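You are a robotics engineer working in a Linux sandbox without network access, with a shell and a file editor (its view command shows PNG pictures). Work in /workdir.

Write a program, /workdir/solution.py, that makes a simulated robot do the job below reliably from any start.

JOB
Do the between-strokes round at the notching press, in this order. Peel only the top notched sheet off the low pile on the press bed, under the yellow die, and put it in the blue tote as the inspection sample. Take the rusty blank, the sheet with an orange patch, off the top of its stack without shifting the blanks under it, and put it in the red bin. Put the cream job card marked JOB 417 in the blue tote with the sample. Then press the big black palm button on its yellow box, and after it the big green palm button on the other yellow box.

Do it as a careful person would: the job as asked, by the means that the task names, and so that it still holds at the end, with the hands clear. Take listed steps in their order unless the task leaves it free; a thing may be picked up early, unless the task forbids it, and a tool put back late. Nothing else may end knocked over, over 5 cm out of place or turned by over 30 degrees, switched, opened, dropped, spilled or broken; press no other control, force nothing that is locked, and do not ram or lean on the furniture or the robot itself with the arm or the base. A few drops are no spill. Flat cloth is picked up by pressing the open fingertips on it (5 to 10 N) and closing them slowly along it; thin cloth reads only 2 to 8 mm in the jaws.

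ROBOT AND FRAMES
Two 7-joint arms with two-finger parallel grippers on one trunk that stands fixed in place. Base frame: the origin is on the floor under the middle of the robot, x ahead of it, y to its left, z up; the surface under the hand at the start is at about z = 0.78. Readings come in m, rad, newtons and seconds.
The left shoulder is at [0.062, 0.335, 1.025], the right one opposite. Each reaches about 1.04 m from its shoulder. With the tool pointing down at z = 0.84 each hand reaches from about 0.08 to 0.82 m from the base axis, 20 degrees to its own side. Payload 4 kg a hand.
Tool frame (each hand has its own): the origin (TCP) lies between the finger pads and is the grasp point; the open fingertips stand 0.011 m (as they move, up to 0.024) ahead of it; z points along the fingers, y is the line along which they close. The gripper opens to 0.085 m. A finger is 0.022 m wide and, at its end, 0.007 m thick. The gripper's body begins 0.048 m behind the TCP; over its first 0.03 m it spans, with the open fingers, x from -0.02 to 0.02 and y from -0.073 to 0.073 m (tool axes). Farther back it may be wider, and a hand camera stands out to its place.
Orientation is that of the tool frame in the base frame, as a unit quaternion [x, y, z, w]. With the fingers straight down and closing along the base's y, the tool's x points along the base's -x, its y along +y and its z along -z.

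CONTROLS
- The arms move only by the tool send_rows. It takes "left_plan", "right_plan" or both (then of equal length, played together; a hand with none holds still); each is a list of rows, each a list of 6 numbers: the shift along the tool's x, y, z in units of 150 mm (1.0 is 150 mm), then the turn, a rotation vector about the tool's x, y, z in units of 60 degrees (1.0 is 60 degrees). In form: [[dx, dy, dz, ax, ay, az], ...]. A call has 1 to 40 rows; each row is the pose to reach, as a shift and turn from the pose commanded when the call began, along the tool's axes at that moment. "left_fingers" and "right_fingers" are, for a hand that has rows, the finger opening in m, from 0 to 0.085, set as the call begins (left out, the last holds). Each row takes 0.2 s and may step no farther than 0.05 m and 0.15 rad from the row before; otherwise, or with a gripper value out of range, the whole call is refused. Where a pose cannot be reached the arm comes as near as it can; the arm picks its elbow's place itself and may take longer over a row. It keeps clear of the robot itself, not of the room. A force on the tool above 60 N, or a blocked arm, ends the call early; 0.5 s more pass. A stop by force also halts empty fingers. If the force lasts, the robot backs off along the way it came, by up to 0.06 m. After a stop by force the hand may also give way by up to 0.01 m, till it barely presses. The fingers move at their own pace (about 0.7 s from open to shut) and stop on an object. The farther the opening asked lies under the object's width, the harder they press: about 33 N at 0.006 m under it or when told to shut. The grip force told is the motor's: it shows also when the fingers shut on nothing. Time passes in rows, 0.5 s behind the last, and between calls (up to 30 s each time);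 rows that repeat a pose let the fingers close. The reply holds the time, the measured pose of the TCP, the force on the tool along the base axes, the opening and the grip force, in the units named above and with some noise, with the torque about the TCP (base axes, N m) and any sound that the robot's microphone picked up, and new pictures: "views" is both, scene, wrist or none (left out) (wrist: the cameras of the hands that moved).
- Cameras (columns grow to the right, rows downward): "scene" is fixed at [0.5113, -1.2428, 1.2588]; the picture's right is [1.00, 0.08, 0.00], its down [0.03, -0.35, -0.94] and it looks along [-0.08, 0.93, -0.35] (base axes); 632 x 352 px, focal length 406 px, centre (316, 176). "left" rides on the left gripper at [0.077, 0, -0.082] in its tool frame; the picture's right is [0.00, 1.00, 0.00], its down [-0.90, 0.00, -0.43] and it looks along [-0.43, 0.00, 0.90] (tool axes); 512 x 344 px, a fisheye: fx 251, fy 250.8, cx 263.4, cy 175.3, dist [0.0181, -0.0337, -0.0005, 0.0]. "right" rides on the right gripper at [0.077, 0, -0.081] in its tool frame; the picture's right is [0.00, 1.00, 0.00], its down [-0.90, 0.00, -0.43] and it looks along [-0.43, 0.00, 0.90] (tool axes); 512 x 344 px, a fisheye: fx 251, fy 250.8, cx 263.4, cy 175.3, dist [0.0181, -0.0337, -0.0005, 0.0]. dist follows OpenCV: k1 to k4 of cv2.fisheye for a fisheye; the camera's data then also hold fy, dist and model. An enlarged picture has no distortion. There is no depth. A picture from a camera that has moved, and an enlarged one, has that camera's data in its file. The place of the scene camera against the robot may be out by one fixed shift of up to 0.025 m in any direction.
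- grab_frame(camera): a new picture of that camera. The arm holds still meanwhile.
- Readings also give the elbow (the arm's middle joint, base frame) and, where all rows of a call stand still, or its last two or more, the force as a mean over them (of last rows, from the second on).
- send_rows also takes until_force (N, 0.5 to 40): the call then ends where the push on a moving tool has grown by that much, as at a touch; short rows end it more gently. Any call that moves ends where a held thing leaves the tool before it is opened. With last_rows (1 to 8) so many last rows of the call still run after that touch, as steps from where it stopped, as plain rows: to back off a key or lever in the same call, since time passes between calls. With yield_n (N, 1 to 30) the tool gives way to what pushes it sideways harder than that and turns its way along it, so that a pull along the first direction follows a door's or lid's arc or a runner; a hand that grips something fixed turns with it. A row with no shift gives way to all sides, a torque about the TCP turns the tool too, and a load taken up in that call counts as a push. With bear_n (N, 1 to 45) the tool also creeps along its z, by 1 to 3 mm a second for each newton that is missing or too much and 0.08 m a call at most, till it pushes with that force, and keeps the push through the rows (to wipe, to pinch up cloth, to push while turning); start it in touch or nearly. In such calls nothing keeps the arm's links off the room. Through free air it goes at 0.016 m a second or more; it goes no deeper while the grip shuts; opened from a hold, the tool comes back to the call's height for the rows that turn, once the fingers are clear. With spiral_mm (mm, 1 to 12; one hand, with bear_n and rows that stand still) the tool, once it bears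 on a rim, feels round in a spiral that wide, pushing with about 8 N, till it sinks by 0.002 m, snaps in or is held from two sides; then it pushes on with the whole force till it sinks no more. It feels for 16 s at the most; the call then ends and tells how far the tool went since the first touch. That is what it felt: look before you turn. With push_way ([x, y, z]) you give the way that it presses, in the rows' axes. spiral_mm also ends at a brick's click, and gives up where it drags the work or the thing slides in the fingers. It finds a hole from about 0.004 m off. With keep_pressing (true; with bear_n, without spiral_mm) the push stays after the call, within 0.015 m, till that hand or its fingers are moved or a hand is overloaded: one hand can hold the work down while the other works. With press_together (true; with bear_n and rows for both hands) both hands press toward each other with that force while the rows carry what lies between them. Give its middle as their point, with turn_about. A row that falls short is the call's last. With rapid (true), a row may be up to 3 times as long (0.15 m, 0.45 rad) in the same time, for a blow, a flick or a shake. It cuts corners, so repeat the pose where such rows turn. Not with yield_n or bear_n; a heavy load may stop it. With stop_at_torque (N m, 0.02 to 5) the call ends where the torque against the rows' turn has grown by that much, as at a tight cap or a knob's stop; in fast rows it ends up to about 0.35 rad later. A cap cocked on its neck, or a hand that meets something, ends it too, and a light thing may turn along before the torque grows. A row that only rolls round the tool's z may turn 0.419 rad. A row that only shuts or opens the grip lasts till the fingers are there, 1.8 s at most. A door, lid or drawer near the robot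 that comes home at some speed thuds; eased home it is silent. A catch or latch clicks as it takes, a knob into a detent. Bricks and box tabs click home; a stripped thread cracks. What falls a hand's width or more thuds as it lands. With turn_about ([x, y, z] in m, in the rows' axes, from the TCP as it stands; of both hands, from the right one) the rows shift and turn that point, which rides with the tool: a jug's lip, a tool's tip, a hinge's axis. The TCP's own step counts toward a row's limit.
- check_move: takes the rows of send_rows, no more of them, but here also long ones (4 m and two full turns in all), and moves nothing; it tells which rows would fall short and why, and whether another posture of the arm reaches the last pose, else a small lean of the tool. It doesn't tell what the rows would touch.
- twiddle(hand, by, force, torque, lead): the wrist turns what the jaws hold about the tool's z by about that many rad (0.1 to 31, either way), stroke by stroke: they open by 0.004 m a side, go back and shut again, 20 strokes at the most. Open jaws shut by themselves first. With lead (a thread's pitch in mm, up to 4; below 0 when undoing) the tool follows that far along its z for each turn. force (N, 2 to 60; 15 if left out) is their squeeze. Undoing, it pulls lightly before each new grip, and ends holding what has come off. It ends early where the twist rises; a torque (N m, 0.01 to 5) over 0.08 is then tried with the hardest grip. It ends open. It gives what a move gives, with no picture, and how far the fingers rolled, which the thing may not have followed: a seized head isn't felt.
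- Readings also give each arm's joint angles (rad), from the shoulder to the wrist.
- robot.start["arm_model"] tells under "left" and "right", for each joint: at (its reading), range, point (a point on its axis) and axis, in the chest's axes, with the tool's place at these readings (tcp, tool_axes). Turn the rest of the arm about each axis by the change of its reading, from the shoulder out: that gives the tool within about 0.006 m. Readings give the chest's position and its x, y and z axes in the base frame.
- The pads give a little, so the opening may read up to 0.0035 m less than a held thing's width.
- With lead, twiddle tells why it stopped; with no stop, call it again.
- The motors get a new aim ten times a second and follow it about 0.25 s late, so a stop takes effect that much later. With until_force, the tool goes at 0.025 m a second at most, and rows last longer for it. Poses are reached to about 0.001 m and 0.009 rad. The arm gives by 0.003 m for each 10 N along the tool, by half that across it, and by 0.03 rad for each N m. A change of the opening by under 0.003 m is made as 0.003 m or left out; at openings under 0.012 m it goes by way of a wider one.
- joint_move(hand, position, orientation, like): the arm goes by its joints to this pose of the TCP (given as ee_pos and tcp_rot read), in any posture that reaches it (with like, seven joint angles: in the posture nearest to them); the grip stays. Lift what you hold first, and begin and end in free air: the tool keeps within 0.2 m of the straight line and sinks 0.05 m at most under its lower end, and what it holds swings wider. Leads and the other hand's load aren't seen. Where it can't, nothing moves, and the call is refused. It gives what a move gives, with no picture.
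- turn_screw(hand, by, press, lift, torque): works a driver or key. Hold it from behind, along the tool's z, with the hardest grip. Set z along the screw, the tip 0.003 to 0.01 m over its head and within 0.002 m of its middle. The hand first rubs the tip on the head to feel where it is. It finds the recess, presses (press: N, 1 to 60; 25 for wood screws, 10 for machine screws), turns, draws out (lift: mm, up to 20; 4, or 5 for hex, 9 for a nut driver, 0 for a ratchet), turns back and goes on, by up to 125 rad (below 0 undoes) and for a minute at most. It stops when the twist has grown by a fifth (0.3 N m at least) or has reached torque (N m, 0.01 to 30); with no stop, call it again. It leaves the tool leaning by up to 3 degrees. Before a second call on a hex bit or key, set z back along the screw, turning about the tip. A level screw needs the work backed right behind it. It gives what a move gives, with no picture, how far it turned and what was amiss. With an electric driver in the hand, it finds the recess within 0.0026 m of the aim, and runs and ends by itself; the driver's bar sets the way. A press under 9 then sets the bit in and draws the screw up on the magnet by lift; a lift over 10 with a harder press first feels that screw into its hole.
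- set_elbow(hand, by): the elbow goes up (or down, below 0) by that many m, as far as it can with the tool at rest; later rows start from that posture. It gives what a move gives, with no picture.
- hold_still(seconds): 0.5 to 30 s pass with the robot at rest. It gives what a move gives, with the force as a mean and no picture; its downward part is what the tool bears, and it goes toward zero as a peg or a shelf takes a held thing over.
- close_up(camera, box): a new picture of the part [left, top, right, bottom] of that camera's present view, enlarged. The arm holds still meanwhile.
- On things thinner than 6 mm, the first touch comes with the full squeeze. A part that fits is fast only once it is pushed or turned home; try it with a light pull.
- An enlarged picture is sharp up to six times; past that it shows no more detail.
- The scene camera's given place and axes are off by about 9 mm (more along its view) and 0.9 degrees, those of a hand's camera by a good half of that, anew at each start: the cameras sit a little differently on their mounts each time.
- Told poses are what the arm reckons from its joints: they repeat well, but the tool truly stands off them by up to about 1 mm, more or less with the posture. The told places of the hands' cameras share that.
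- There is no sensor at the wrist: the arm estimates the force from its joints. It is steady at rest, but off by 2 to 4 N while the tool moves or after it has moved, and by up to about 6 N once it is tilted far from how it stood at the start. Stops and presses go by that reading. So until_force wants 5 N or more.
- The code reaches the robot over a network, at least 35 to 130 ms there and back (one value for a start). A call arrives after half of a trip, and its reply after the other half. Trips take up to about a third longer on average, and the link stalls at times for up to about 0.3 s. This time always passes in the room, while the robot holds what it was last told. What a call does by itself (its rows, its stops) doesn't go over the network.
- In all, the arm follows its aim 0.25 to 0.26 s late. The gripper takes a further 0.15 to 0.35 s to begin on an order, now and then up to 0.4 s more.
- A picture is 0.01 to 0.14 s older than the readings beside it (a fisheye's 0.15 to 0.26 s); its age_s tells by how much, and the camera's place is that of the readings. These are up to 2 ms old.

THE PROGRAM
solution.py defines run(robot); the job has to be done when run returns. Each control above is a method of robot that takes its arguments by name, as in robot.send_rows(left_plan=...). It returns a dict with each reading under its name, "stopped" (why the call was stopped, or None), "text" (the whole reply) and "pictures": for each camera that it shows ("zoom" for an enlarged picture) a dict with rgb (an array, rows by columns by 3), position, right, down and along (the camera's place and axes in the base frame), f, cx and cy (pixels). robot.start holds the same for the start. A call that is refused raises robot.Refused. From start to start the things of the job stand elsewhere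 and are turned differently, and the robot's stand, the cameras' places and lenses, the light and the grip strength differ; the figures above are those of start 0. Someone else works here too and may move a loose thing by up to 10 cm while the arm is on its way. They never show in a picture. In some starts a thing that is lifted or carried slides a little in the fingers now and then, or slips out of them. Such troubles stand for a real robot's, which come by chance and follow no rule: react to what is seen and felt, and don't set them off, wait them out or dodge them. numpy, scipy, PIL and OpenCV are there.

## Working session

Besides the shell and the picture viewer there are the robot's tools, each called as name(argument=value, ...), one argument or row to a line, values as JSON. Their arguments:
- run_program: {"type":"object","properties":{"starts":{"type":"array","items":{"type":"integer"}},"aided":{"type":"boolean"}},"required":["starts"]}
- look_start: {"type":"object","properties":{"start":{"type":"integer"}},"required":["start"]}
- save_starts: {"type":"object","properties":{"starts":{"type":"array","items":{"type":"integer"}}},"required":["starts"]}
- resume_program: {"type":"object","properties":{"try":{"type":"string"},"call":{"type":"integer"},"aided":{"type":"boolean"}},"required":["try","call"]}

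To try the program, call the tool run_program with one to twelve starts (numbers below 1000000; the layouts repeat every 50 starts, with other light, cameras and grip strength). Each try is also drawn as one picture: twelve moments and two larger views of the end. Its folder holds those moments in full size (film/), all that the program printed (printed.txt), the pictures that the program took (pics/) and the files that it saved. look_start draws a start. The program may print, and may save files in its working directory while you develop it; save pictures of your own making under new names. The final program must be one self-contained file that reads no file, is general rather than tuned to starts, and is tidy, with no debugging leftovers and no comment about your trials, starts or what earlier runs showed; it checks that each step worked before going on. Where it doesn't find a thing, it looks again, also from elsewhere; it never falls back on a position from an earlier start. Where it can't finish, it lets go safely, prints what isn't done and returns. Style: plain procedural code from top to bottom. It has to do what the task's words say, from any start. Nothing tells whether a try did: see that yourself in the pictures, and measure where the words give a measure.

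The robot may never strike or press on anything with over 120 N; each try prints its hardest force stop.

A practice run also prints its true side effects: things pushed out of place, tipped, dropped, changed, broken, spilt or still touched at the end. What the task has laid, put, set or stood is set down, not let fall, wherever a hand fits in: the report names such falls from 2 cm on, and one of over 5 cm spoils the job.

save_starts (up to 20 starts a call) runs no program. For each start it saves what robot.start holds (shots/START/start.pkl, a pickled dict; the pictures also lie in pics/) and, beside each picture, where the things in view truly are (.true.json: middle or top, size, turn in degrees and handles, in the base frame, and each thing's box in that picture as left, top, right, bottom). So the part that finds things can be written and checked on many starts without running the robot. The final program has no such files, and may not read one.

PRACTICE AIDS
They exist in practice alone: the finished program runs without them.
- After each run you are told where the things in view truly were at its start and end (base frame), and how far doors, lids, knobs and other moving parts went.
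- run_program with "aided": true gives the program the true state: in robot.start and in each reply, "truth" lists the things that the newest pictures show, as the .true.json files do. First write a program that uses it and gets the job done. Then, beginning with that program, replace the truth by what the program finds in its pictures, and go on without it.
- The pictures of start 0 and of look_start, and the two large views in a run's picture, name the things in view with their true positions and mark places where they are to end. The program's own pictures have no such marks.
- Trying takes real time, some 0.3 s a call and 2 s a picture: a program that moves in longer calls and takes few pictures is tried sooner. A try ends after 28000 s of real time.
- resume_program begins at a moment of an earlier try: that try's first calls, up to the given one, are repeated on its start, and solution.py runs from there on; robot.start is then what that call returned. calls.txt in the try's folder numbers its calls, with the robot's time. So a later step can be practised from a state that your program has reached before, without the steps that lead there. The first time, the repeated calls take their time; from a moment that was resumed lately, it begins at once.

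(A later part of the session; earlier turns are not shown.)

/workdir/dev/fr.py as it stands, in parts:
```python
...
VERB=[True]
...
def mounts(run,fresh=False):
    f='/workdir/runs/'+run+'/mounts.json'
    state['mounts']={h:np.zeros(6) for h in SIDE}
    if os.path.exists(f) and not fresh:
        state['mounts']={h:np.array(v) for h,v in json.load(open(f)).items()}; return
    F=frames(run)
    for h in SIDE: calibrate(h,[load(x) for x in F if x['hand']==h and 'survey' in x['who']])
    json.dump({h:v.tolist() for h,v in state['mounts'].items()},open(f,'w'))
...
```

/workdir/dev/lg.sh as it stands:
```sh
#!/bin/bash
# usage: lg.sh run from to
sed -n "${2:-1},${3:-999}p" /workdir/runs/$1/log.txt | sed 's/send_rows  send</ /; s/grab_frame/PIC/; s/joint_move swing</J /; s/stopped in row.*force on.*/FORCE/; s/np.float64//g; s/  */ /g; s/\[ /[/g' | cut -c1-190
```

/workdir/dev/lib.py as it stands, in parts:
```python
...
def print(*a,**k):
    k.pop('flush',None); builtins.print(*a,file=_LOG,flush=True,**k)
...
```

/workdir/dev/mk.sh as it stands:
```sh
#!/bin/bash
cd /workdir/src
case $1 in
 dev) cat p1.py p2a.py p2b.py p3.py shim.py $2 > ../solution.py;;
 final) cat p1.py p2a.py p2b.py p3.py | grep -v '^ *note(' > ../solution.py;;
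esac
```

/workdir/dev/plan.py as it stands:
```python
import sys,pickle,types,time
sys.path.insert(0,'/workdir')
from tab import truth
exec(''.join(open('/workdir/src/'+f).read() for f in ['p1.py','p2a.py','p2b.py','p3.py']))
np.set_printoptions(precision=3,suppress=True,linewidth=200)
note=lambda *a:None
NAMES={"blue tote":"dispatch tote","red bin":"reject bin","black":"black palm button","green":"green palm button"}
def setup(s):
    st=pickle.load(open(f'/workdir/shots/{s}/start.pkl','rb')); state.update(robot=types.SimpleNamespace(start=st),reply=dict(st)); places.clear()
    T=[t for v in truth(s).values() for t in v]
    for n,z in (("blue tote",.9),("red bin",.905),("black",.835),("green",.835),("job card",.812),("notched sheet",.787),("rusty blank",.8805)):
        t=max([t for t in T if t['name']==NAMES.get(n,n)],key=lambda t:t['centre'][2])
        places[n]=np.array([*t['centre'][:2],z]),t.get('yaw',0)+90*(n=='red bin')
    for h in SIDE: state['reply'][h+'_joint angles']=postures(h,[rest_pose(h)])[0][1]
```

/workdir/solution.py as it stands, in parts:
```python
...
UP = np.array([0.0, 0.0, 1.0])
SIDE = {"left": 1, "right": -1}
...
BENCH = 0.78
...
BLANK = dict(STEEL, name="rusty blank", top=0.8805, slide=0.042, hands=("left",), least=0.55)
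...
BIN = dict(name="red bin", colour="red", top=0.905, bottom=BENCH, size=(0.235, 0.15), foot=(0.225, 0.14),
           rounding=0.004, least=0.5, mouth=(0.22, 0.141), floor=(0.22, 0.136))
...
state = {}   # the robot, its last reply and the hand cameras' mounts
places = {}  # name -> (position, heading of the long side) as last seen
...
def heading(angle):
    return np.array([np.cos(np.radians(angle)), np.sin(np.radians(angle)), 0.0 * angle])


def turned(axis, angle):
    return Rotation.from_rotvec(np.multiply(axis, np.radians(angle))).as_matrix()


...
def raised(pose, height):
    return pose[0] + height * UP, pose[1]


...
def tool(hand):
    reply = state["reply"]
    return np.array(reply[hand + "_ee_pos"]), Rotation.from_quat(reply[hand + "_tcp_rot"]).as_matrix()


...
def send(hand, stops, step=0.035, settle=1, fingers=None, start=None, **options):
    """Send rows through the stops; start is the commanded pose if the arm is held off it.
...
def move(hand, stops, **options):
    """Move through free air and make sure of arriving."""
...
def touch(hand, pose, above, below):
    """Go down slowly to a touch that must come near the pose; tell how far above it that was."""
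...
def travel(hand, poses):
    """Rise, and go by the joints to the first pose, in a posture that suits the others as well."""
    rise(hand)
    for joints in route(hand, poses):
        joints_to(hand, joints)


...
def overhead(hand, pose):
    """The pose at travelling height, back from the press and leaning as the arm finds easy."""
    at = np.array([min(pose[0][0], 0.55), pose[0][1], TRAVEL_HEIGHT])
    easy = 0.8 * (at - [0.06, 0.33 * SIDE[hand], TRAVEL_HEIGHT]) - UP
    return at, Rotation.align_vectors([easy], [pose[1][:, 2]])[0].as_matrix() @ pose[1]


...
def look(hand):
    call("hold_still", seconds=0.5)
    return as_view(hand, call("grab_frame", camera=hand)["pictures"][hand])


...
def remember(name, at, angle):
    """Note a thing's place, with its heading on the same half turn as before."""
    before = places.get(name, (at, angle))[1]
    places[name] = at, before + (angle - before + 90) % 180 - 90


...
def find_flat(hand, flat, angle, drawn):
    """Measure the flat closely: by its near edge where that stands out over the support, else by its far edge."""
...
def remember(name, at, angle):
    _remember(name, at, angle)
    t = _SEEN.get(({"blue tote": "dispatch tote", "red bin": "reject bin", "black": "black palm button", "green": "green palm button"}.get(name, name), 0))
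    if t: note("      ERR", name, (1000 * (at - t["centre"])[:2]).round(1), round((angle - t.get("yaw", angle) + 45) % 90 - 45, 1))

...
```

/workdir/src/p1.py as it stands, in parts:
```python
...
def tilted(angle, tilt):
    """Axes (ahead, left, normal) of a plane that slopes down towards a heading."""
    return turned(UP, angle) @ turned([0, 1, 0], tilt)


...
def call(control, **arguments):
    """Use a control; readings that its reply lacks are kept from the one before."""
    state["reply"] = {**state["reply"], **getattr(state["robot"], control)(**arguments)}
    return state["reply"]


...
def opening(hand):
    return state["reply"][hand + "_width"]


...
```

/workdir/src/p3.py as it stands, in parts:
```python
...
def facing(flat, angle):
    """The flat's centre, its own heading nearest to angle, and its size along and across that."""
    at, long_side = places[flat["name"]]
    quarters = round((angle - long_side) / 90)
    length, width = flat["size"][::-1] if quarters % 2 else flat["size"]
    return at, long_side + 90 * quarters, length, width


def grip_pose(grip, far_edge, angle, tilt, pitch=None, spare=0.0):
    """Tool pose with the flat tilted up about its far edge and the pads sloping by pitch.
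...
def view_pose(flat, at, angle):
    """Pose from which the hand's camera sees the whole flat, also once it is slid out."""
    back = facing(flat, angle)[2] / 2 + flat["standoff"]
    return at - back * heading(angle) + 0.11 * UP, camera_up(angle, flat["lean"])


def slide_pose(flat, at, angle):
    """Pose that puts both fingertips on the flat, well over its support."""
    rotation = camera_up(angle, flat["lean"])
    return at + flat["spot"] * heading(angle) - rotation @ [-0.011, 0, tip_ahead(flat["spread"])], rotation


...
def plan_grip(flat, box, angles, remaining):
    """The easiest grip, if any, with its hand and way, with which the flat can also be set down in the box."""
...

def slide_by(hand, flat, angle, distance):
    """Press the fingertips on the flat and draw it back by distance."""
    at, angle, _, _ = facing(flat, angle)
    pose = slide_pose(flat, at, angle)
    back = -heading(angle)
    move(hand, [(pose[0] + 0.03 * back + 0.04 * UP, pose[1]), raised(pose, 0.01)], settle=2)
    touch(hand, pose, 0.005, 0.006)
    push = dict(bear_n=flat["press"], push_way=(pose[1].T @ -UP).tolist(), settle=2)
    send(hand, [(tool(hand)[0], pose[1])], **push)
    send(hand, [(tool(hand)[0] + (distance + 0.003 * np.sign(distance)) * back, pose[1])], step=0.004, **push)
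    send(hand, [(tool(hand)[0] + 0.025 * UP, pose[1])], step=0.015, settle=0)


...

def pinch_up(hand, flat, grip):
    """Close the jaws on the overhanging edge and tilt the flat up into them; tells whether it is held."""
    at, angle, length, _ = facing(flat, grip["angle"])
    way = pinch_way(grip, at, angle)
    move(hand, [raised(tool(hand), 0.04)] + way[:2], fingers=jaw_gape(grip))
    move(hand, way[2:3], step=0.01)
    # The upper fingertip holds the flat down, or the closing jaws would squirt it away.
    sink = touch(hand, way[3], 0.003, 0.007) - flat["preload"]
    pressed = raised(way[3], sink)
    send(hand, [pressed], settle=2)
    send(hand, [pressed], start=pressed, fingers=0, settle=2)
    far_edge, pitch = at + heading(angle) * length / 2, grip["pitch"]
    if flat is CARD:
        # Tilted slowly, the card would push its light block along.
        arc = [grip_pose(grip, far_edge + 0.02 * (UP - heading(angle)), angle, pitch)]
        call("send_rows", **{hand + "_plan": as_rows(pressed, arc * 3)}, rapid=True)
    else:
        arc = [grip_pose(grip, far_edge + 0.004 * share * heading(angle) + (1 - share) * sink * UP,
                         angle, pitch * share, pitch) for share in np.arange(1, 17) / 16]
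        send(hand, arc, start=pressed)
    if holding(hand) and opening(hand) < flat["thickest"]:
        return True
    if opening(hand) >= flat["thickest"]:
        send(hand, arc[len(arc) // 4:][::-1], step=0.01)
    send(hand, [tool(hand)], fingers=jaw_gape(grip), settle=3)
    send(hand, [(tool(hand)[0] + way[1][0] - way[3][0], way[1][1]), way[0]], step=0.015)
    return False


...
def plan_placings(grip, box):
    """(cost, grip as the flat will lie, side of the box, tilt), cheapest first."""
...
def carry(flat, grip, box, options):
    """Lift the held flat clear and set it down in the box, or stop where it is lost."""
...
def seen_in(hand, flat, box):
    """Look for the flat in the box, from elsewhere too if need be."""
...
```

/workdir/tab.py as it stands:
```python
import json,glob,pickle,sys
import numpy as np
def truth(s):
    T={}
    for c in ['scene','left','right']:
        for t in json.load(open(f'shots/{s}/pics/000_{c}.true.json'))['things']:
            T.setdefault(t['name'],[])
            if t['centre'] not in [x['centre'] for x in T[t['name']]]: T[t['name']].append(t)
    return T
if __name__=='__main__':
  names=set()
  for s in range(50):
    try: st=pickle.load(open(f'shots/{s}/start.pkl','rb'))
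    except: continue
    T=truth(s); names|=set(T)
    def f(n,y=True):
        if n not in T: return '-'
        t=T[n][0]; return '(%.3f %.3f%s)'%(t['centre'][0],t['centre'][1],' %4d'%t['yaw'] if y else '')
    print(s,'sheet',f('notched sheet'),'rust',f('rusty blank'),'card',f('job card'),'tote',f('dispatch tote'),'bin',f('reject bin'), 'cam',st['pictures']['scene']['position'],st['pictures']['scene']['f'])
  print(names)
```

resume_program(
  try="044_start214",
  call=123,
  aided=true,
)

```text
start 214: the program ran to its end; ended at 293 s after 15 calls; force stops 0; side effects: blank stained is still touched; picture: runs/047_start214/film.png
truly, at the start (base frame, m): notched sheet middle [0.819, -0.203, 0.787], turned -77.0 degrees; dispatch tote middle [0.312, -0.53, 0.84], turned 85.0 degrees; rusty blank middle [0.702, 0.234, 0.88], turned -90.0 degrees; reject bin middle [0.308, 0.053, 0.843], turned 152.0 degrees; job card middle [0.3, -0.212, 0.811], turned -90.0 degrees; black palm button middle [0.535, -0.02, 0.849], slid to -0.0 (shut 0.0, open 0.006); green palm button middle [0.535, -0.4, 0.849], slid to -0.0 (shut 0.0, open 0.006); counter reset button middle [0.515, 0.155, 0.852], slid to -0.0 (shut 0.0, open 0.005); mode selector middle [0.53, 0.25, 0.854], turned to 0.0 degrees (shut 0.0, open 60.0); steel blank middle [0.702, 0.234, 0.879], turned -91.0 degrees; steel blank middle [0.702, 0.234, 0.879], turned -91.0 degrees; steel blank middle [0.702, 0.234, 0.878], turned -91.0 degrees; steel blank middle [0.703, 0.234, 0.877], turned -91.0 degrees; steel blank middle [0.702, 0.235, 0.876], turned -91.0 degrees; steel blank middle [0.701, 0.235, 0.875], turned -92.0 degrees; strapped blank bundle middle [0.703, 0.236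, 0.859], turned -92.0 degrees
truly, at the end (base frame, m): notched sheet middle [0.329, -0.528, 0.784], turned -94.0 degrees; dispatch tote middle [0.312, -0.53, 0.84], turned 85.0 degrees; rusty blank middle [0.706, 0.229, 1.074], turned -90.0 degrees; reject bin middle [0.308, 0.053, 0.843], turned 152.0 degrees; job card middle [0.3, -0.212, 0.811], turned -90.0 degrees; black palm button middle [0.535, -0.02, 0.849], slid to -0.0 (shut 0.0, open 0.006); green palm button middle [0.535, -0.4, 0.849], slid to -0.0 (shut 0.0, open 0.006); steel blank middle [0.701, 0.234, 0.879], turned -91.0 degrees; steel blank middle [0.701, 0.234, 0.879], turned -91.0 degrees; steel blank middle [0.701, 0.234, 0.878], turned -90.0 degrees; steel blank middle [0.702, 0.234, 0.877], turned -90.0 degrees; steel blank middle [0.701, 0.235, 0.876], turned -91.0 degrees; steel blank middle [0.7, 0.235, 0.876], turned -92.0 degrees; steel blank middle [0.702, 0.235, 0.875], turned -91.0 degrees; strapped blank bundle middle [0.703, 0.236, 0.859], turned -92.0 degrees; strapped blank bundle middle [0.703, 0.236, 0.828], turned -92.0 degrees
truly, parts that move: black palm button slides from 0 (shut) to 6 (open) mm: -0 at the start, -0 to -0 on the way, -0 at the end; green palm button slides from 0 (shut) to 6 (open) mm: -0 at the start, -0 to -0 on the way, -0 at the end; counter reset button slides from 0 (shut) to 5 (open) mm: -0 at the start, -0 to -0 on the way, -0 at the end; mode selector turns from 0 (shut) to 60 (open) degrees: 0 at the start, 0 to 0 on the way, 0 at the end
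start 279.3 [0.6359 0.1956 0.9468] 0.0008 22.2 [-0.038  0.001  0.049] -92.0 37 [ 0.17  0.48 -0.27  2.11  2.29  0.52 -0.93] None
0 280.4 [0.6419 0.1956 0.9661] 0.0008 21.5 [-0.038  0.001  0.048] -92.0 42 [ 0.38  0.41  0.04  2.01  1.95  0.24 -0.62] None
1 282.1 [0.6489 0.1964 0.9726] 0.0008 21.5 [-0.038  0.     0.048] -91.0 48 [0.35 0.41 0.03 1.9  1.04 0.22 0.3 ] None
2 283.1 [0.6553 0.195  0.9793] 0.0008 21.0 [-0.038 -0.     0.048] -92.0 53 [ 0.09  0.44 -0.31  1.77  0.82  0.43  0.6 ] None
3 283.9 [0.6632 0.1957 0.9835] 0.0008 21.4 [-0.037  0.001  0.049] -92.0 57 [-0.03  0.5  -0.46  1.64  0.7   0.58  0.76] None
4 284.8 [0.6726 0.1955 0.99  ] 0.0008 22.4 [-0.038  0.001  0.048] -91.0 62 [-0.05  0.56 -0.52  1.49  0.61  0.76  0.88] None
5 285.6 [0.6795 0.1961 0.9936] 0.0024 6.3 [-0.035 -0.002  0.065] -88.0 64 [-0.07  0.62 -0.56  1.35  0.55  0.92  0.98] None
6 286.4 [0.6794 0.196  1.0065] 0.0008 21.7 [-0.033  0.     0.066] -91.0 67 [-0.08  0.61 -0.57  1.32  0.53  0.96  1.  ] None
7 287.3 [0.6812 0.1951 1.0227] 0.0008 21.5 [-0.034  0.     0.065] -91.0 67 [-0.07  0.6  -0.58  1.28  0.52  1.    1.02] None
8 288.1 [0.6796 0.1954 1.0386] 0.0008 21.5 [-0.033  0.001  0.066] -90.0 67 [-0.07  0.59 -0.58  1.25  0.51  1.04  1.02] None
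9 289.0 [0.6798 0.1956 1.0527] 0.0008 21.5 [-0.034 -0.     0.065] -91.0 67 [-0.07  0.58 -0.59  1.22  0.5   1.08  1.05] None
10 290.0 [0.6798 0.1955 1.0689] 0.0008 21.9 [-0.034  0.     0.066] -90.0 67 [-0.06  0.57 -0.59  1.18  0.5   1.12  1.05] None
11 290.9 [0.6804 0.1958 1.0824] 0.0008 21.8 [-0.034  0.     0.066] -91.0 67 [-0.06  0.57 -0.6   1.13  0.48  1.16  1.08] None
12 291.7 [0.68   0.1952 1.1028] 0.0008 21.6 [-0.034  0.     0.066] -91.0 67 [-0.05  0.56 -0.6   1.08  0.48  1.22  1.09] None
13 292.7 [0.68   0.1959 1.1349] 0.0008 21.4 [-0.034  0.     0.066] -90.0 67 [-0.03  0.56 -0.59  0.97  0.47  1.32  1.12] None
```

```bash
cd /workdir; cp -r src /tmp/src_044; mkdir -p backup; cp -r src backup/src_044; dev/mk.sh final; cp solution.py backup/solution_044.py; python - <<'E'
def sub(f,old,new):
    p=open(f).read(); assert p.count(old)==1,(f,old,p.count(old)); open(f,'w').write(p.replace(old,new))
def span(f,a,b,new):
    p=open(f).read(); i=p.index(a); j=p.index(b,i); open(f,'w').write(p[:i]+new+p[j:])
span('src/p3.py','def slide_by(','def pinch_up(','''def slide_to(hand, flat, goal, angle):
    """Press the fingertips on the flat and draw it to the goal, turning it to the heading."""
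    at, now, _, _ = facing(flat, angle)
    pose = slide_pose(flat, at, now)
    end = slide_pose(flat, goal + 0.003 * (goal - at) / np.linalg.norm(goal - at), angle)
    move(hand, [(pose[0] - 0.03 * heading(now) + 0.04 * UP, pose[1]), raised(pose, 0.01)], settle=2)
    touch(hand, pose, 0.005, 0.006)
    push = dict(bear_n=flat["press"], push_way=(pose[1].T @ -UP).tolist(), settle=2)
    send(hand, [(tool(hand)[0], pose[1])], **push)
    send(hand, [(tool(hand)[0] + end[0] - pose[0], end[1])], step=0.004, **push)
    send(hand, [(tool(hand)[0] + 0.025 * UP, end[1])], step=0.015, settle=0)


def draw_out(hand, flat, home, angle):
    """Slide the flat until it squarely overhangs the support, on which it lay at home, by the right amount."""
    goal = home - flat["slide"] * heading(angle)
    for _ in range(6):
        at, now, _, _ = facing(flat, angle)
        along, across, _ = (at - goal) @ turned(UP, angle)
        if abs(along) < 0.0025 and abs(across) < 0.008 and abs(now - angle) < 4:
            return
        slide_to(hand, flat, goal, angle)
        move(hand, [view_pose(flat, home, angle)])
        remember(flat["name"], goal + 0.3 * (at - goal), places[flat["name"]][1] + 0.8 * (angle - now))
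        if not find_flat(hand, flat, angle, 1e-6):
            raise RuntimeError(f"the {flat['name']} was not seen after sliding it")
    raise RuntimeError(f"the {flat['name']} would not slide")


''')
E
cat > dev/resume.py <<'E'
"""usage: resume.py run body.py  -> builds solution.py with places and mounts of that run preset, then body as run()"""
import sys,subprocess,textwrap
run_=sys.argv[1]
exec(open('/workdir/dev/fr.py').read()); VERB[0]=False; mounts(run_); M={h:v.tolist() for h,v in state['mounts'].items()}
exec(open('/workdir/dev/plan.py').read()); setup(int(run_.split('start')[1])%50)
P={k:(v[0].tolist(),float(v[1])) for k,v in places.items()}
s='''
def run(robot):
    state.update(robot=robot, reply=robot.start, mounts={h:np.array(v) for h,v in %r.items()})
    places.update({k:(np.array(v[0]),v[1]) for k,v in %r.items()})
    for h in SIDE: places[h+" spot"]=np.array([0.43,0.45*SIDE[h],BENCH]),90
    def true(name): return max([t for t in state["reply"]["truth"] if t["name"]==name],key=lambda t:t["centre"][2])
'''%(M,P)+textwrap.indent(open(sys.argv[2]).read(),'    ')
open('/workdir/src/t6.py','w').write(s); subprocess.run(['/workdir/dev/mk.sh','dev','t6.py'])
E
cat > /tmp/b.py <<'E'
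flat,box=BLANK,BIN; hand="left"
grip,way=plan_grip(flat,box,(0,),flat["slide"]); state["grip"]=grip
home,angle,_,_=facing(flat,0)
view=view_pose(flat,home,angle); travel(hand,[overhead(hand,view),view]); move(hand,[view],fingers=0.085); look(hand)
t=true("rusty blank"); places[flat["name"]]=np.array([*t["centre"][:2],flat["top"]]),t["yaw"]
draw_out(hand,flat,home,angle)
options=plan_placings(grip,box)
print(pinch_up(hand,flat,grip)); carry(flat,grip,box,options); print(seen_in(hand,flat,box))
print([(t["centre"],t["yaw"]) for t in state["reply"]["truth"] if t["name"]=="steel blank"])
E
python dev/resume.py 044_start214 /tmp/b.py
```

```text
(no output)
```

resume_program(
  try="044_start214",
  call=124,
  aided=true,
)

```text
start 214: the program ran to its end; ended at 405 s after 63 calls; force stops 0; side effects: none; picture: runs/048_start214/film.png
truly, at the start (base frame, m): notched sheet middle [0.819, -0.203, 0.787], turned -77.0 degrees; dispatch tote middle [0.312, -0.53, 0.84], turned 85.0 degrees; rusty blank middle [0.702, 0.234, 0.88], turned -90.0 degrees; reject bin middle [0.308, 0.053, 0.843], turned 152.0 degrees; job card middle [0.3, -0.212, 0.811], turned -90.0 degrees; black palm button middle [0.535, -0.02, 0.849], slid to -0.0 (shut 0.0, open 0.006); green palm button middle [0.535, -0.4, 0.849], slid to -0.0 (shut 0.0, open 0.006); counter reset button middle [0.515, 0.155, 0.852], slid to -0.0 (shut 0.0, open 0.005); mode selector middle [0.53, 0.25, 0.854], turned to 0.0 degrees (shut 0.0, open 60.0); steel blank middle [0.702, 0.234, 0.879], turned -91.0 degrees; steel blank middle [0.702, 0.234, 0.879], turned -91.0 degrees; steel blank middle [0.702, 0.234, 0.878], turned -91.0 degrees; steel blank middle [0.703, 0.234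, 0.877], turned -91.0 degrees; steel blank middle [0.702, 0.235, 0.876], turned -91.0 degrees; steel blank middle [0.701, 0.235, 0.875], turned -92.0 degrees; strapped blank bundle middle [0.703, 0.236, 0.859], turned -92.0 degrees
truly, at the end (base frame, m): notched sheet middle [0.329, -0.528, 0.784], turned -94.0 degrees; dispatch tote middle [0.312, -0.53, 0.84], turned 85.0 degrees; rusty blank middle [0.621, 0.232, 0.834], turned -91.0 degrees; reject bin middle [0.308, 0.053, 0.843], turned 152.0 degrees; job card middle [0.3, -0.212, 0.811], turned -90.0 degrees; black palm button middle [0.535, -0.02, 0.849], slid to -0.0 (shut 0.0, open 0.006); green palm button middle [0.535, -0.4, 0.849], slid to -0.0 (shut 0.0, open 0.006); counter reset button middle [0.515, 0.155, 0.852], slid to -0.0 (shut 0.0, open 0.005); mode selector middle [0.53, 0.25, 0.854], turned to 0.0 degrees (shut 0.0, open 60.0); sanding block middle [0.3, -0.212, 0.795], turned -90.0 degrees; stop button middle [0.52, 0.315, 0.852], slid to -0.0 (shut 0.0, open 0.005); mains isolator middle [0.43, -0.88, 0.863], turned to 90.0 degrees (shut 0.0, open 90.0)
truly, parts that move: black palm button slides from 0 (shut) to 6 (open) mm: -0 at the start, -0 to -0 on the way, -0 at the end; green palm button slides from 0 (shut) to 6 (open) mm: -0 at the start, -0 to -0 on the way, -0 at the end; counter reset button slides from 0 (shut) to 5 (open) mm: -0 at the start, -0 to -0 on the way, -0 at the end; mode selector turns from 0 (shut) to 60 (open) degrees: 0 at the start, 0 to 0 on the way, 0 at the end; stop button slides from 0 (shut) to 5 (open) mm: -0 at the start, -0 to -0 on the way, -0 at the end; mains isolator turns from 0 (shut) to 90 (open) degrees: 90 at the start, 90 to 90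 on the way, 90 at the end; start button slides from 0 (shut) to 5 (open) mm: -0 at the start, -0 to -0 on the way, -0 at the end
False
False
[]
```

```bash
cd /workdir; dev/lg.sh 048_start214 1 62 | cut -c1-150
```

```text
GRIP {'angle': 0.0, 'length': 0.12, 'width': 0.185, 'depth': 0.033, 'pitch': 37, 'roll': -1, 'skew': 0, 'offset': -0.037, 'hand': 'left'} 3.5560473358
 1 285.2 l move<rise [0.55 0.1952 1.1306] F [0.1 2. 2.1] w 0.0 23.4 
 2 290.3 l joint_move joints_to<travel [0.5501 0.2341 1.1301] F [-0.6 1.3 0.4] w 0.0 23.2 [-0. 0.2 -0.3 1.5 0.1 1.1 -0.2] 
 3 292.1 l move [0.566 0.2333 0.9908] F [-0.5 0.1 -0.7] w 0.0853 0.1 
 5 293.2 l PIC look [0.5662 0.2335 0.991 ] F [-0.5 0.1 -0.7] w 0.0853 0.0 
 6 295.5 l move<slide_to [0.67 0.2041 0.9052] F [-0.7 1.7 1.3] w 0.0853 0.1 
 7 297.8 l touch<slide_to [0.6699 0.2038 0.896 ] F [1.3 1.5 2.5] w 0.0853 0.5 the force on the tool change
 8 299.1 l slide_to<draw_out [0.6702 0.2038 0.8957] F [1.5 1.1 6.9] w 0.0853 0.2 
 9 301.9 l slide_to<draw_out [0.6596 0.2356 0.895 ] F [0.4 -0.3 7.1] w 0.0861 1.0 
 10 302.9 l slide_to<draw_out [0.6584 0.237 0.9158] F [-0.9 0.1 -1. ] w 0.0853 0.0 
 11 304.6 l move<draw_out [0.5654 0.2341 0.9895] F [0.3 1.5 -1.3] w 0.0853 0.0 
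 ERR rusty blank [2. -3.] 4.0
 13 305.7 l PIC look<find_flat<draw_out [0.5657 0.234 0.9893] F [0.4 1.4 -1.2] w 0.0853 0.1 
 TRUE rusty blank [0.661, 0.228, 0.88] -97.0 tilt 0
EDGES [6.5092 0.969 6.835 1.6161]
 ERR rusty blank [0. -1.8] 0.0
 14 308.3 l move<slide_to [0.6607 0.2265 0.9064] F [-1.5 2.4 -0.4] w 0.0853 0.1 
 15 310.6 l touch<slide_to [0.6611 0.226 0.8958] F [-1. 0.7 2.5] w 0.0853 0.2 the force on the tool change
 16 311.8 l slide_to<draw_out [0.662 0.2258 0.8954] F [-0.6 1.1 6.6] w 0.0853 0.2 
 17 313.5 l slide_to<draw_out [0.661 0.2357 0.8953] F [-0.5 -2.6 6.1] w 0.0853 0.2 
 18 314.5 l slide_to<draw_out [0.6597 0.2369 0.915 ] F [-0.2 0.6 -1.5] w 0.0853 0.0 
 19 316.1 l move<draw_out [0.5665 0.2344 0.9905] F [0. 1.9 -0.5] w 0.0853 0.1 
 ERR rusty blank [0.3 -3.3] 3.6
 21 317.3 l PIC look<find_flat<draw_out [0.5668 0.2341 0.9903] F [0.2 2.2 -0.7] w 0.0853 0.2 
 TRUE rusty blank [0.66, 0.235, 0.88] -95.0 tilt 0
EDGES [6.6799 0.6862 6.5307 3.8852]
 ERR rusty blank [-0.7 -0.9] 0.6
 22 319.8 l move<slide_to [0.6591 0.2335 0.9064] F [-0.3 1.4 0.3] w 0.0853 0.1 
 23 322.4 l touch<slide_to [0.6589 0.2338 0.8956] F [-0.4 1.1 1.5] w 0.0853 0.3 the force on the tool change
 24 323.6 l slide_to<draw_out [0.6596 0.2339 0.8955] F [-1. 0.6 6.1] w 0.0853 0.4 
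 25 324.8 l slide_to<draw_out [0.6627 0.2336 0.8953] F [-1.5 0.8 6.7] w 0.0853 0.5 
 26 325.9 l slide_to<draw_out [0.6623 0.2339 0.9162] F [-0.3 -0.3 1.1] w 0.0853 0.1 
 27 327.5 l move<draw_out [0.5661 0.2339 0.9903] F [-0.6 -0.4 0.7] w 0.0853 0.0 
 ERR rusty blank [-1.2 -1. ] 4.1
 29 328.6 l PIC look<find_flat<draw_out [0.5664 0.2338 0.9904] F [-0.5 -0.4 0.6] w 0.0853 0.0 
EDGES [6.8904 0.5 5.8264 4.2765]
 ERR rusty blank [-0.5 -1.4] 0.1
 30 331.2 l move<slide_to [0.6605 0.2334 0.905 ] F [0.8 0.2 1.3] w 0.0853 0.0 
 31 333.6 l touch<slide_to [0.6605 0.2333 0.8957] F [-0.9 1. 3. ] w 0.0853 0.3 the force on the tool change
 32 334.9 l slide_to<draw_out [0.6608 0.2329 0.8954] F [-1.1 1.8 6.3] w 0.0853 0.0 
 33 336.1 l slide_to<draw_out [0.6587 0.2349 0.8952] F [0.9 0.4 5.3] w 0.0853 0.4 
 34 337.1 l slide_to<draw_out [0.6573 0.2354 0.9162] F [0.2 0.5 0.4] w 0.0853 0.2 
 35 338.8 l move<draw_out [0.5662 0.2337 0.9902] F [1.4 1.7 -0.5] w 0.0853 0.0 
 ERR rusty blank [1.1 -2.1] 2.0
 37 339.9 l PIC look<find_flat<draw_out [0.5662 0.2336 0.9901] F [1.4 1.6 -0.1] w 0.0853 0.1 
EDGES [7.0239 0.5212 5.7813 5.9829]
 ERR rusty blank [-0.6 -1.2] 0.0
 38 346.4 l move<pinch_up [0.5751 0.2028 0.9128] F [0.2 0.8 1.5] w 0.0324 0.1 
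 39 348.2 l move<pinch_up [0.6085 0.1997 0.8871] F [-0.9 1.4 0.3] w 0.0324 0.0 
 40 350.2 l touch<pinch_up [0.609 0.1994 0.8801] F [0.7 2.4 2.5] w 0.0327 0.9 the force on the tool change
 41 352.2 l pinch_up [0.6073 0.2007 0.8742] F [-2.7 0.2 5.9] w 0.034 3.1 
 42 353.1 l pinch_up [0.6077 0.201 0.8703] F [0. 0. 0.7] w 0.0 22.3 the held thing left the tool
 43 357.1 l pinch_up [0.6312 0.1996 0.9464] F [-1.6 2.3 1.1] w 0.0 22.5 
 44 359.1 l pinch_up [0.6312 0.1995 0.9465] F [-1.7 2.3 1.1] w 0.0327 0.1 
 45 361.4 l pinch_up [0.5739 0.2019 1.0027] F [2.3 0.8 -0.4] w 0.0327 0.0 
 46 364.5 l move<rise [0.5506 0.2022 1.1299] F [-2.1 0.7 0.5] w 0.0327 0.1 
PUT 1 70 True [1.97, 2.16, 3.04, 3.12, 3.15, 3.24, 4.12, 4.32]
 47 375.0 l joint_move joints_to<travel<hover [0.2964 0.0173 1.1701] F [-0.6 0.3 0.3] w 0.0327 0.1 [1. 0.1 0. 1.4 0.1 1.5 1.1] 
 49 376.1 l PIC look<hover<carry [0.2966 0.0173 1.1699] F [-0.6 0.3 0.3] w 0.0327 0.0 
 TRUE rusty blank [0.621, 0.232, 0.834] -91.0 tilt 64
QUALITY red bin 0.9511089159830226
 ERR red bin [-0.1 -0.7] -0.2
```

```bash
cd /workdir; cat > /tmp/head.py <<'E'
def experiment(flat, hand, name, HOME, variants, offset, skew=0, roll=-1):
    HOME=np.array(HOME)
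    def mine(): return max([t for t in state["reply"]["truth"] if t["name"]==name and np.linalg.norm(t["centre"]-HOME)<0.12],key=lambda t:t["centre"][2])
    def true_place():
        call("grab_frame",camera=hand); t=mine(); places[name]=(np.array([*t["centre"][:2],flat["top"]]),t["yaw"])
    def under(): return [(round(1000*(t["centre"][0]-HOME[0])),t["yaw"]) for t in sorted(state["reply"]["truth"],key=lambda t:-t["centre"][2]) if t["name"] in ("steel blank","notched sheet") and np.linalg.norm(t["centre"]-HOME)<0.03][:2]
    angle0=facing(flat,0)[1]; true_place()
    for pitch,depth,spare,preload,slide in variants:
        goal=HOME-slide*heading(angle0)
        for _ in range(5):
            if abs((places[name][0]-goal)@heading(angle0))<0.0015: break
            slide_to(hand,flat,goal,angle0); move(hand,[view_pose(flat,HOME,angle0)]); true_place()
        at,angle,length,width=facing(flat,angle0); over=round(1000*(HOME-at)@heading(angle0))
        grip=dict(angle=angle,length=length,width=width,depth=depth,pitch=pitch,roll=roll,skew=skew,offset=offset)
        far=at+heading(angle)*length/2
        pinch=grip_pose(grip,far,angle,0,pitch,spare); gape=depth*np.tan(np.radians(pitch))+spare
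        back=pinch[0]-(depth+0.01)*tilted(angle,pitch)[:,0]+0.005*UP
        move(hand,[raised(tool(hand),0.04),(back+0.09*UP,pinch[1]),(back,pinch[1])],fingers=gape)
        move(hand,[raised(pinch,0.005)],step=0.01); t=mine(); pre=(round(1000*(t["centre"]-at)@heading(angle)),t["tilt"])
        sink=touch(hand,pinch,0.003,0.007)-preload
        pressed=raised(pinch,sink); send(hand,[pressed],settle=2)
        send(hand,[pressed],start=pressed,fingers=0,settle=2)
        t=mine(); closed=(opening(hand),state["reply"][hand+"_grip_force"],state["reply"][hand+"_wrist_force"][2],round(1000*(t["centre"]-at)@heading(angle)),t["tilt"])
        arc=[grip_pose(grip,far+0.004*share*heading(angle)+(1-share)*sink*UP,angle,pitch*share,pitch) for share in np.arange(1,17)/16]
        send(hand,arc,start=pressed)
        p,R=tool(hand); t=mine()
        print((pitch,depth,spare,preload),"over",over,"pre",pre,"closed",closed,"end",opening(hand),state["reply"][hand+"_grip_force"],(1000*R.T@(t["centre"]-p)).round(),under())
        if opening(hand)>0.0003: send(hand,arc[2:][::-1],step=0.01)
        send(hand,[tool(hand)],fingers=gape,settle=3)
        send(hand,[(tool(hand)[0]+back-pinch[0],pinch[1]),(back+0.09*UP,pinch[1])],step=0.015)
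        view=view_pose(flat,HOME,angle0); move(hand,[raised(view,0.04),view],fingers=flat["spread"]); true_place()
E
cat /tmp/head.py > /tmp/b.py; cat >> /tmp/b.py <<'E'
experiment(BLANK,"left","rusty blank",(0.702,0.234,0.8805),[(46,0.043,0.004,0.009,0.045),(50,0.043,0.004,0.009,0.045),(50,0.043,0.004,0.003,0.045),(55,0.045,0.003,0.003,0.045),(40,0.043,0.004,0.003,0.046)],-0.037)
E
python dev/resume.py 044_start211 /tmp/b.py; grep -n "find_flat<draw_out" runs/044_start211/log.txt | cut -c1-70
```

```text
66: 64 151.9 r grab_frame look<find_flat<draw_out [ 0.6877 -0.2351  0.
76: 72 163.7 r grab_frame look<find_flat<draw_out [ 0.6875 -0.2357  0.
125:106 233.5 l grab_frame look<find_flat<draw_out [0.5686 0.2337 0.99
135:114 244.7 l grab_frame look<find_flat<draw_out [0.5689 0.2334 0.99
182:147 321.6 r grab_frame look<find_flat<draw_out [ 0.3858 -0.3086  0
```

```bash
cd /workdir && ls && cat src/t6.py | head -120
```

```text
backup
dev
log.txt
pics
runs
shots
solution.py
src
start0
tab.py

def run(robot):
    state.update(robot=robot, reply=robot.start, mounts={h:np.array(v) for h,v in {'left': [0.0007536335454324666, -0.003258623151252312, -0.010248739074207787, -0.01101652970191598, 0.001996142815952025, -0.0037961726574722585], 'right': [-0.0021056998558570965, 0.001138200647884931, 0.004803366553112131, -0.006008962114458022, 0.0016031037013821327, 0.0015603926950852201]}.items()})
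    places.update({k:(np.array(v[0]),v[1]) for k,v in {'blue tote': ([0.362, -0.599, 0.9], -3.0), 'red bin': ([0.288, -0.057, 0.905], 105.0), 'black': ([0.535, -0.02, 0.835], 0.0), 'green': ([0.535, -0.4, 0.835], 0.0), 'job card': ([0.3, -0.309, 0.812], -90.0), 'notched sheet': ([0.819, -0.203, 0.787], -77.0), 'rusty blank': ([0.702, 0.234, 0.8805], -90.0)}.items()})
    for h in SIDE: places[h+" spot"]=np.array([0.43,0.45*SIDE[h],BENCH]),90
    def true(name): return max([t for t in state["reply"]["truth"] if t["name"]==name],key=lambda t:t["centre"][2])
    def experiment(flat, hand, name, HOME, variants, offset, skew=0, roll=-1):
        HOME=np.array(HOME)
        def mine(): return max([t for t in state["reply"]["truth"] if t["name"]==name and np.linalg.norm(t["centre"]-HOME)<0.12],key=lambda t:t["centre"][2])
        def true_place():
            call("grab_frame",camera=hand); t=mine(); places[name]=(np.array([*t["centre"][:2],flat["top"]]),t["yaw"])
        def under(): return [(round(1000*(t["centre"][0]-HOME[0])),t["yaw"]) for t in sorted(state["reply"]["truth"],key=lambda t:-t["centre"][2]) if t["name"] in ("steel blank","notched sheet") and np.linalg.norm(t["centre"]-HOME)<0.03][:2]
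        angle0=facing(flat,0)[1]; true_place()
        for pitch,depth,spare,preload,slide in variants:
            goal=HOME-slide*heading(angle0)
            for _ in range(5):
                if abs((places[name][0]-goal)@heading(angle0))<0.0015: break
                slide_to(hand,flat,goal,angle0); move(hand,[view_pose(flat,HOME,angle0)]); true_place()
            at,angle,length,width=facing(flat,angle0); over=round(1000*(HOME-at)@heading(angle0))
            grip=dict(angle=angle,length=length,width=width,depth=depth,pitch=pitch,roll=roll,skew=skew,offset=offset)
            far=at+heading(angle)*length/2
            pinch=grip_pose(grip,far,angle,0,pitch,spare); gape=depth*np.tan(np.radians(pitch))+spare
            back=pinch[0]-(depth+0.01)*tilted(angle,pitch)[:,0]+0.005*UP
            move(hand,[raised(tool(hand),0.04),(back+0.09*UP,pinch[1]),(back,pinch[1])],fingers=gape)
            move(hand,[raised(pinch,0.005)],step=0.01); t=mine(); pre=(round(1000*(t["centre"]-at)@heading(angle)),t["tilt"])
            sink=touch(hand,pinch,0.003,0.007)-preload
            pressed=raised(pinch,sink); send(hand,[pressed],settle=2)
            send(hand,[pressed],start=pressed,fingers=0,settle=2)
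            t=mine(); closed=(opening(hand),state["reply"][hand+"_grip_force"],state["reply"][hand+"_wrist_force"][2],round(1000*(t["centre"]-at)@heading(angle)),t["tilt"])
            arc=[grip_pose(grip,far+0.004*share*heading(angle)+(1-share)*sink*UP,angle,pitch*share,pitch) for share in np.arange(1,17)/16]
            send(hand,arc,start=pressed)
            p,R=tool(hand); t=mine()
            print((pitch,depth,spare,preload),"over",over,"pre",pre,"closed",closed,"end",opening(hand),state["reply"][hand+"_grip_force"],(1000*R.T@(t["centre"]-p)).round(),under())
            if opening(hand)>0.0003: send(hand,arc[2:][::-1],step=0.01)
            send(hand,[tool(hand)],fingers=gape,settle=3)
            send(hand,[(tool(hand)[0]+back-pinch[0],pinch[1]),(back+0.09*UP,pinch[1])],step=0.015)
            view=view_pose(flat,HOME,angle0); move(hand,[raised(view,0.04),view],fingers=flat["spread"]); true_place()
    experiment(BLANK,"left","rusty blank",(0.702,0.234,0.8805),[(46,0.043,0.004,0.009,0.045),(50,0.043,0.004,0.009,0.045),(50,0.043,0.004,0.003,0.045),(55,0.045,0.003,0.003,0.045),(40,0.043,0.004,0.003,0.046)],-0.037)
```

resume_program(
  try="044_start211",
  call=114,
  aided=true,
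)

```text
start 211: the program ran to its end; ended at 444 s after 91 calls; force stops 0; side effects: none; picture: runs/049_start211/film.png
truly, at the start (base frame, m): notched sheet middle [0.819, -0.203, 0.787], turned -77.0 degrees; dispatch tote middle [0.362, -0.599, 0.84], turned -3.0 degrees; rusty blank middle [0.702, 0.234, 0.88], turned -90.0 degrees; reject bin middle [0.288, -0.057, 0.842], turned 15.0 degrees; job card middle [0.3, -0.309, 0.811], turned -90.0 degrees; black palm button middle [0.535, -0.02, 0.849], slid to -0.0 (shut 0.0, open 0.006); green palm button middle [0.535, -0.4, 0.849], slid to -0.0 (shut 0.0, open 0.006); counter reset button middle [0.515, 0.155, 0.852], slid to -0.0 (shut 0.0, open 0.005); sanding block middle [0.3, -0.309, 0.795], turned -90.0 degrees; mode selector middle [0.53, 0.25, 0.854], turned to 0.0 degrees (shut 0.0, open 60.0); steel blank middle [0.702, 0.234, 0.879], turned -91.0 degrees; steel blank middle [0.702, 0.234, 0.879], turned -91.0 degrees; steel blank middle [0.702, 0.234, 0.878], turned -91.0 degrees; steel blank middle [0.701, 0.235, 0.875], turned -92.0 degrees; steel blank middle [0.702, 0.235, 0.876], turned -91.0 degrees; stop button middle [0.52, 0.315, 0.852], slid to -0.0 (shut 0.0, open 0.005)
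truly, at the end (base frame, m): notched sheet middle [0.364, -0.618, 0.784], turned 177.0 degrees; dispatch tote middle [0.362, -0.599, 0.84], turned -3.0 degrees; rusty blank middle [0.656, 0.231, 0.88], turned -87.0 degrees; reject bin middle [0.288, -0.057, 0.842], turned 15.0 degrees; job card middle [0.3, -0.309, 0.811], turned -90.0 degrees; black palm button middle [0.535, -0.02, 0.849], slid to -0.0 (shut 0.0, open 0.006); green palm button middle [0.535, -0.4, 0.849], slid to -0.0 (shut 0.0, open 0.006); mode selector middle [0.53, 0.25, 0.854], turned to 0.0 degrees (shut 0.0, open 60.0); stop button middle [0.52, 0.315, 0.852], slid to -0.0 (shut 0.0, open 0.005); counter reset button middle [0.515, 0.155, 0.852], slid to -0.0 (shut 0.0, open 0.005); steel blank middle [0.704, 0.232, 0.876], turned -91.0 degrees; steel blank middle [0.706, 0.23, 0.877], turned -90.0 degrees; steel blank middle [0.709, 0.226, 0.879], turned -90.0 degrees; strapped blank bundle middle [0.703, 0.235, 0.859], turned -92.0 degrees; start button middle [0.52, 0.365, 0.852], slid to -0.0 (shut 0.0, open 0.005); strapped blank bundle middle [0.703, 0.236, 0.828], turned -92.0 degrees
truly, parts that move: black palm button slides from 0 (shut) to 6 (open) mm: -0 at the start, -0 to -0 on the way, -0 at the end; green palm button slides from 0 (shut) to 6 (open) mm: -0 at the start, -0 to -0 on the way, -0 at the end; counter reset button slides from 0 (shut) to 5 (open) mm: -0 at the start, -0 to -0 on the way, -0 at the end; mode selector turns from 0 (shut) to 60 (open) degrees: 0 at the start, 0 to 0 on the way, 0 at the end; stop button slides from 0 (shut) to 5 (open) mm: -0 at the start, -0 to -0 on the way, -0 at the end; start button slides from 0 (shut) to 5 (open) mm: -0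 at the start, -0 to -0 on the way, -0 at the end; emergency stop knob slides from 0 (shut) to 8 (open) mm: 0 at the start, 0 to 0 on the way, 0 at the end; mains isolator turns from 0 (shut) to 90 (open) degrees: 90 at the start, 90 to 90 on the way, 90 at the end
(46, 0.043, 0.004, 0.009) over 44 pre (1, 0) closed (0.0344, 33.2, 18.6, 2, 3) end 0.0008 14.2 [-38.   1.  32.] [(-2, -91.0), (-2, -91.0)]
(50, 0.043, 0.004, 0.009) over 44 pre (0, 0) closed (0.0368, 37.2, 20.6, 4, 5) end 0.0008 24.4 [-38.   1.  33.] [(1, -91.0), (0, -91.0)]
(50, 0.043, 0.004, 0.003) over 45 pre (0, 0) closed (0.0324, 37.6, 16.5, 9, 7) end 0.0008 27.7 [-39.   1.  34.] [(2, -91.0), (1, -91.0)]
(55, 0.045, 0.003, 0.003) over 45 pre (0, 0) closed (0.0424, 38.3, 17.7, 8, 8) end 0.0008 26.8 [-37.   1.  32.] [(4, -91.0), (2, -91.0)]
(40, 0.043, 0.004, 0.003) over 46 pre (0, 0) closed (0.026, 36.6, 16.9, 1, 6) end 0.0008 37.3 [-37.   1.  34.] [(3, -91.0), (4, -91.0)]
```

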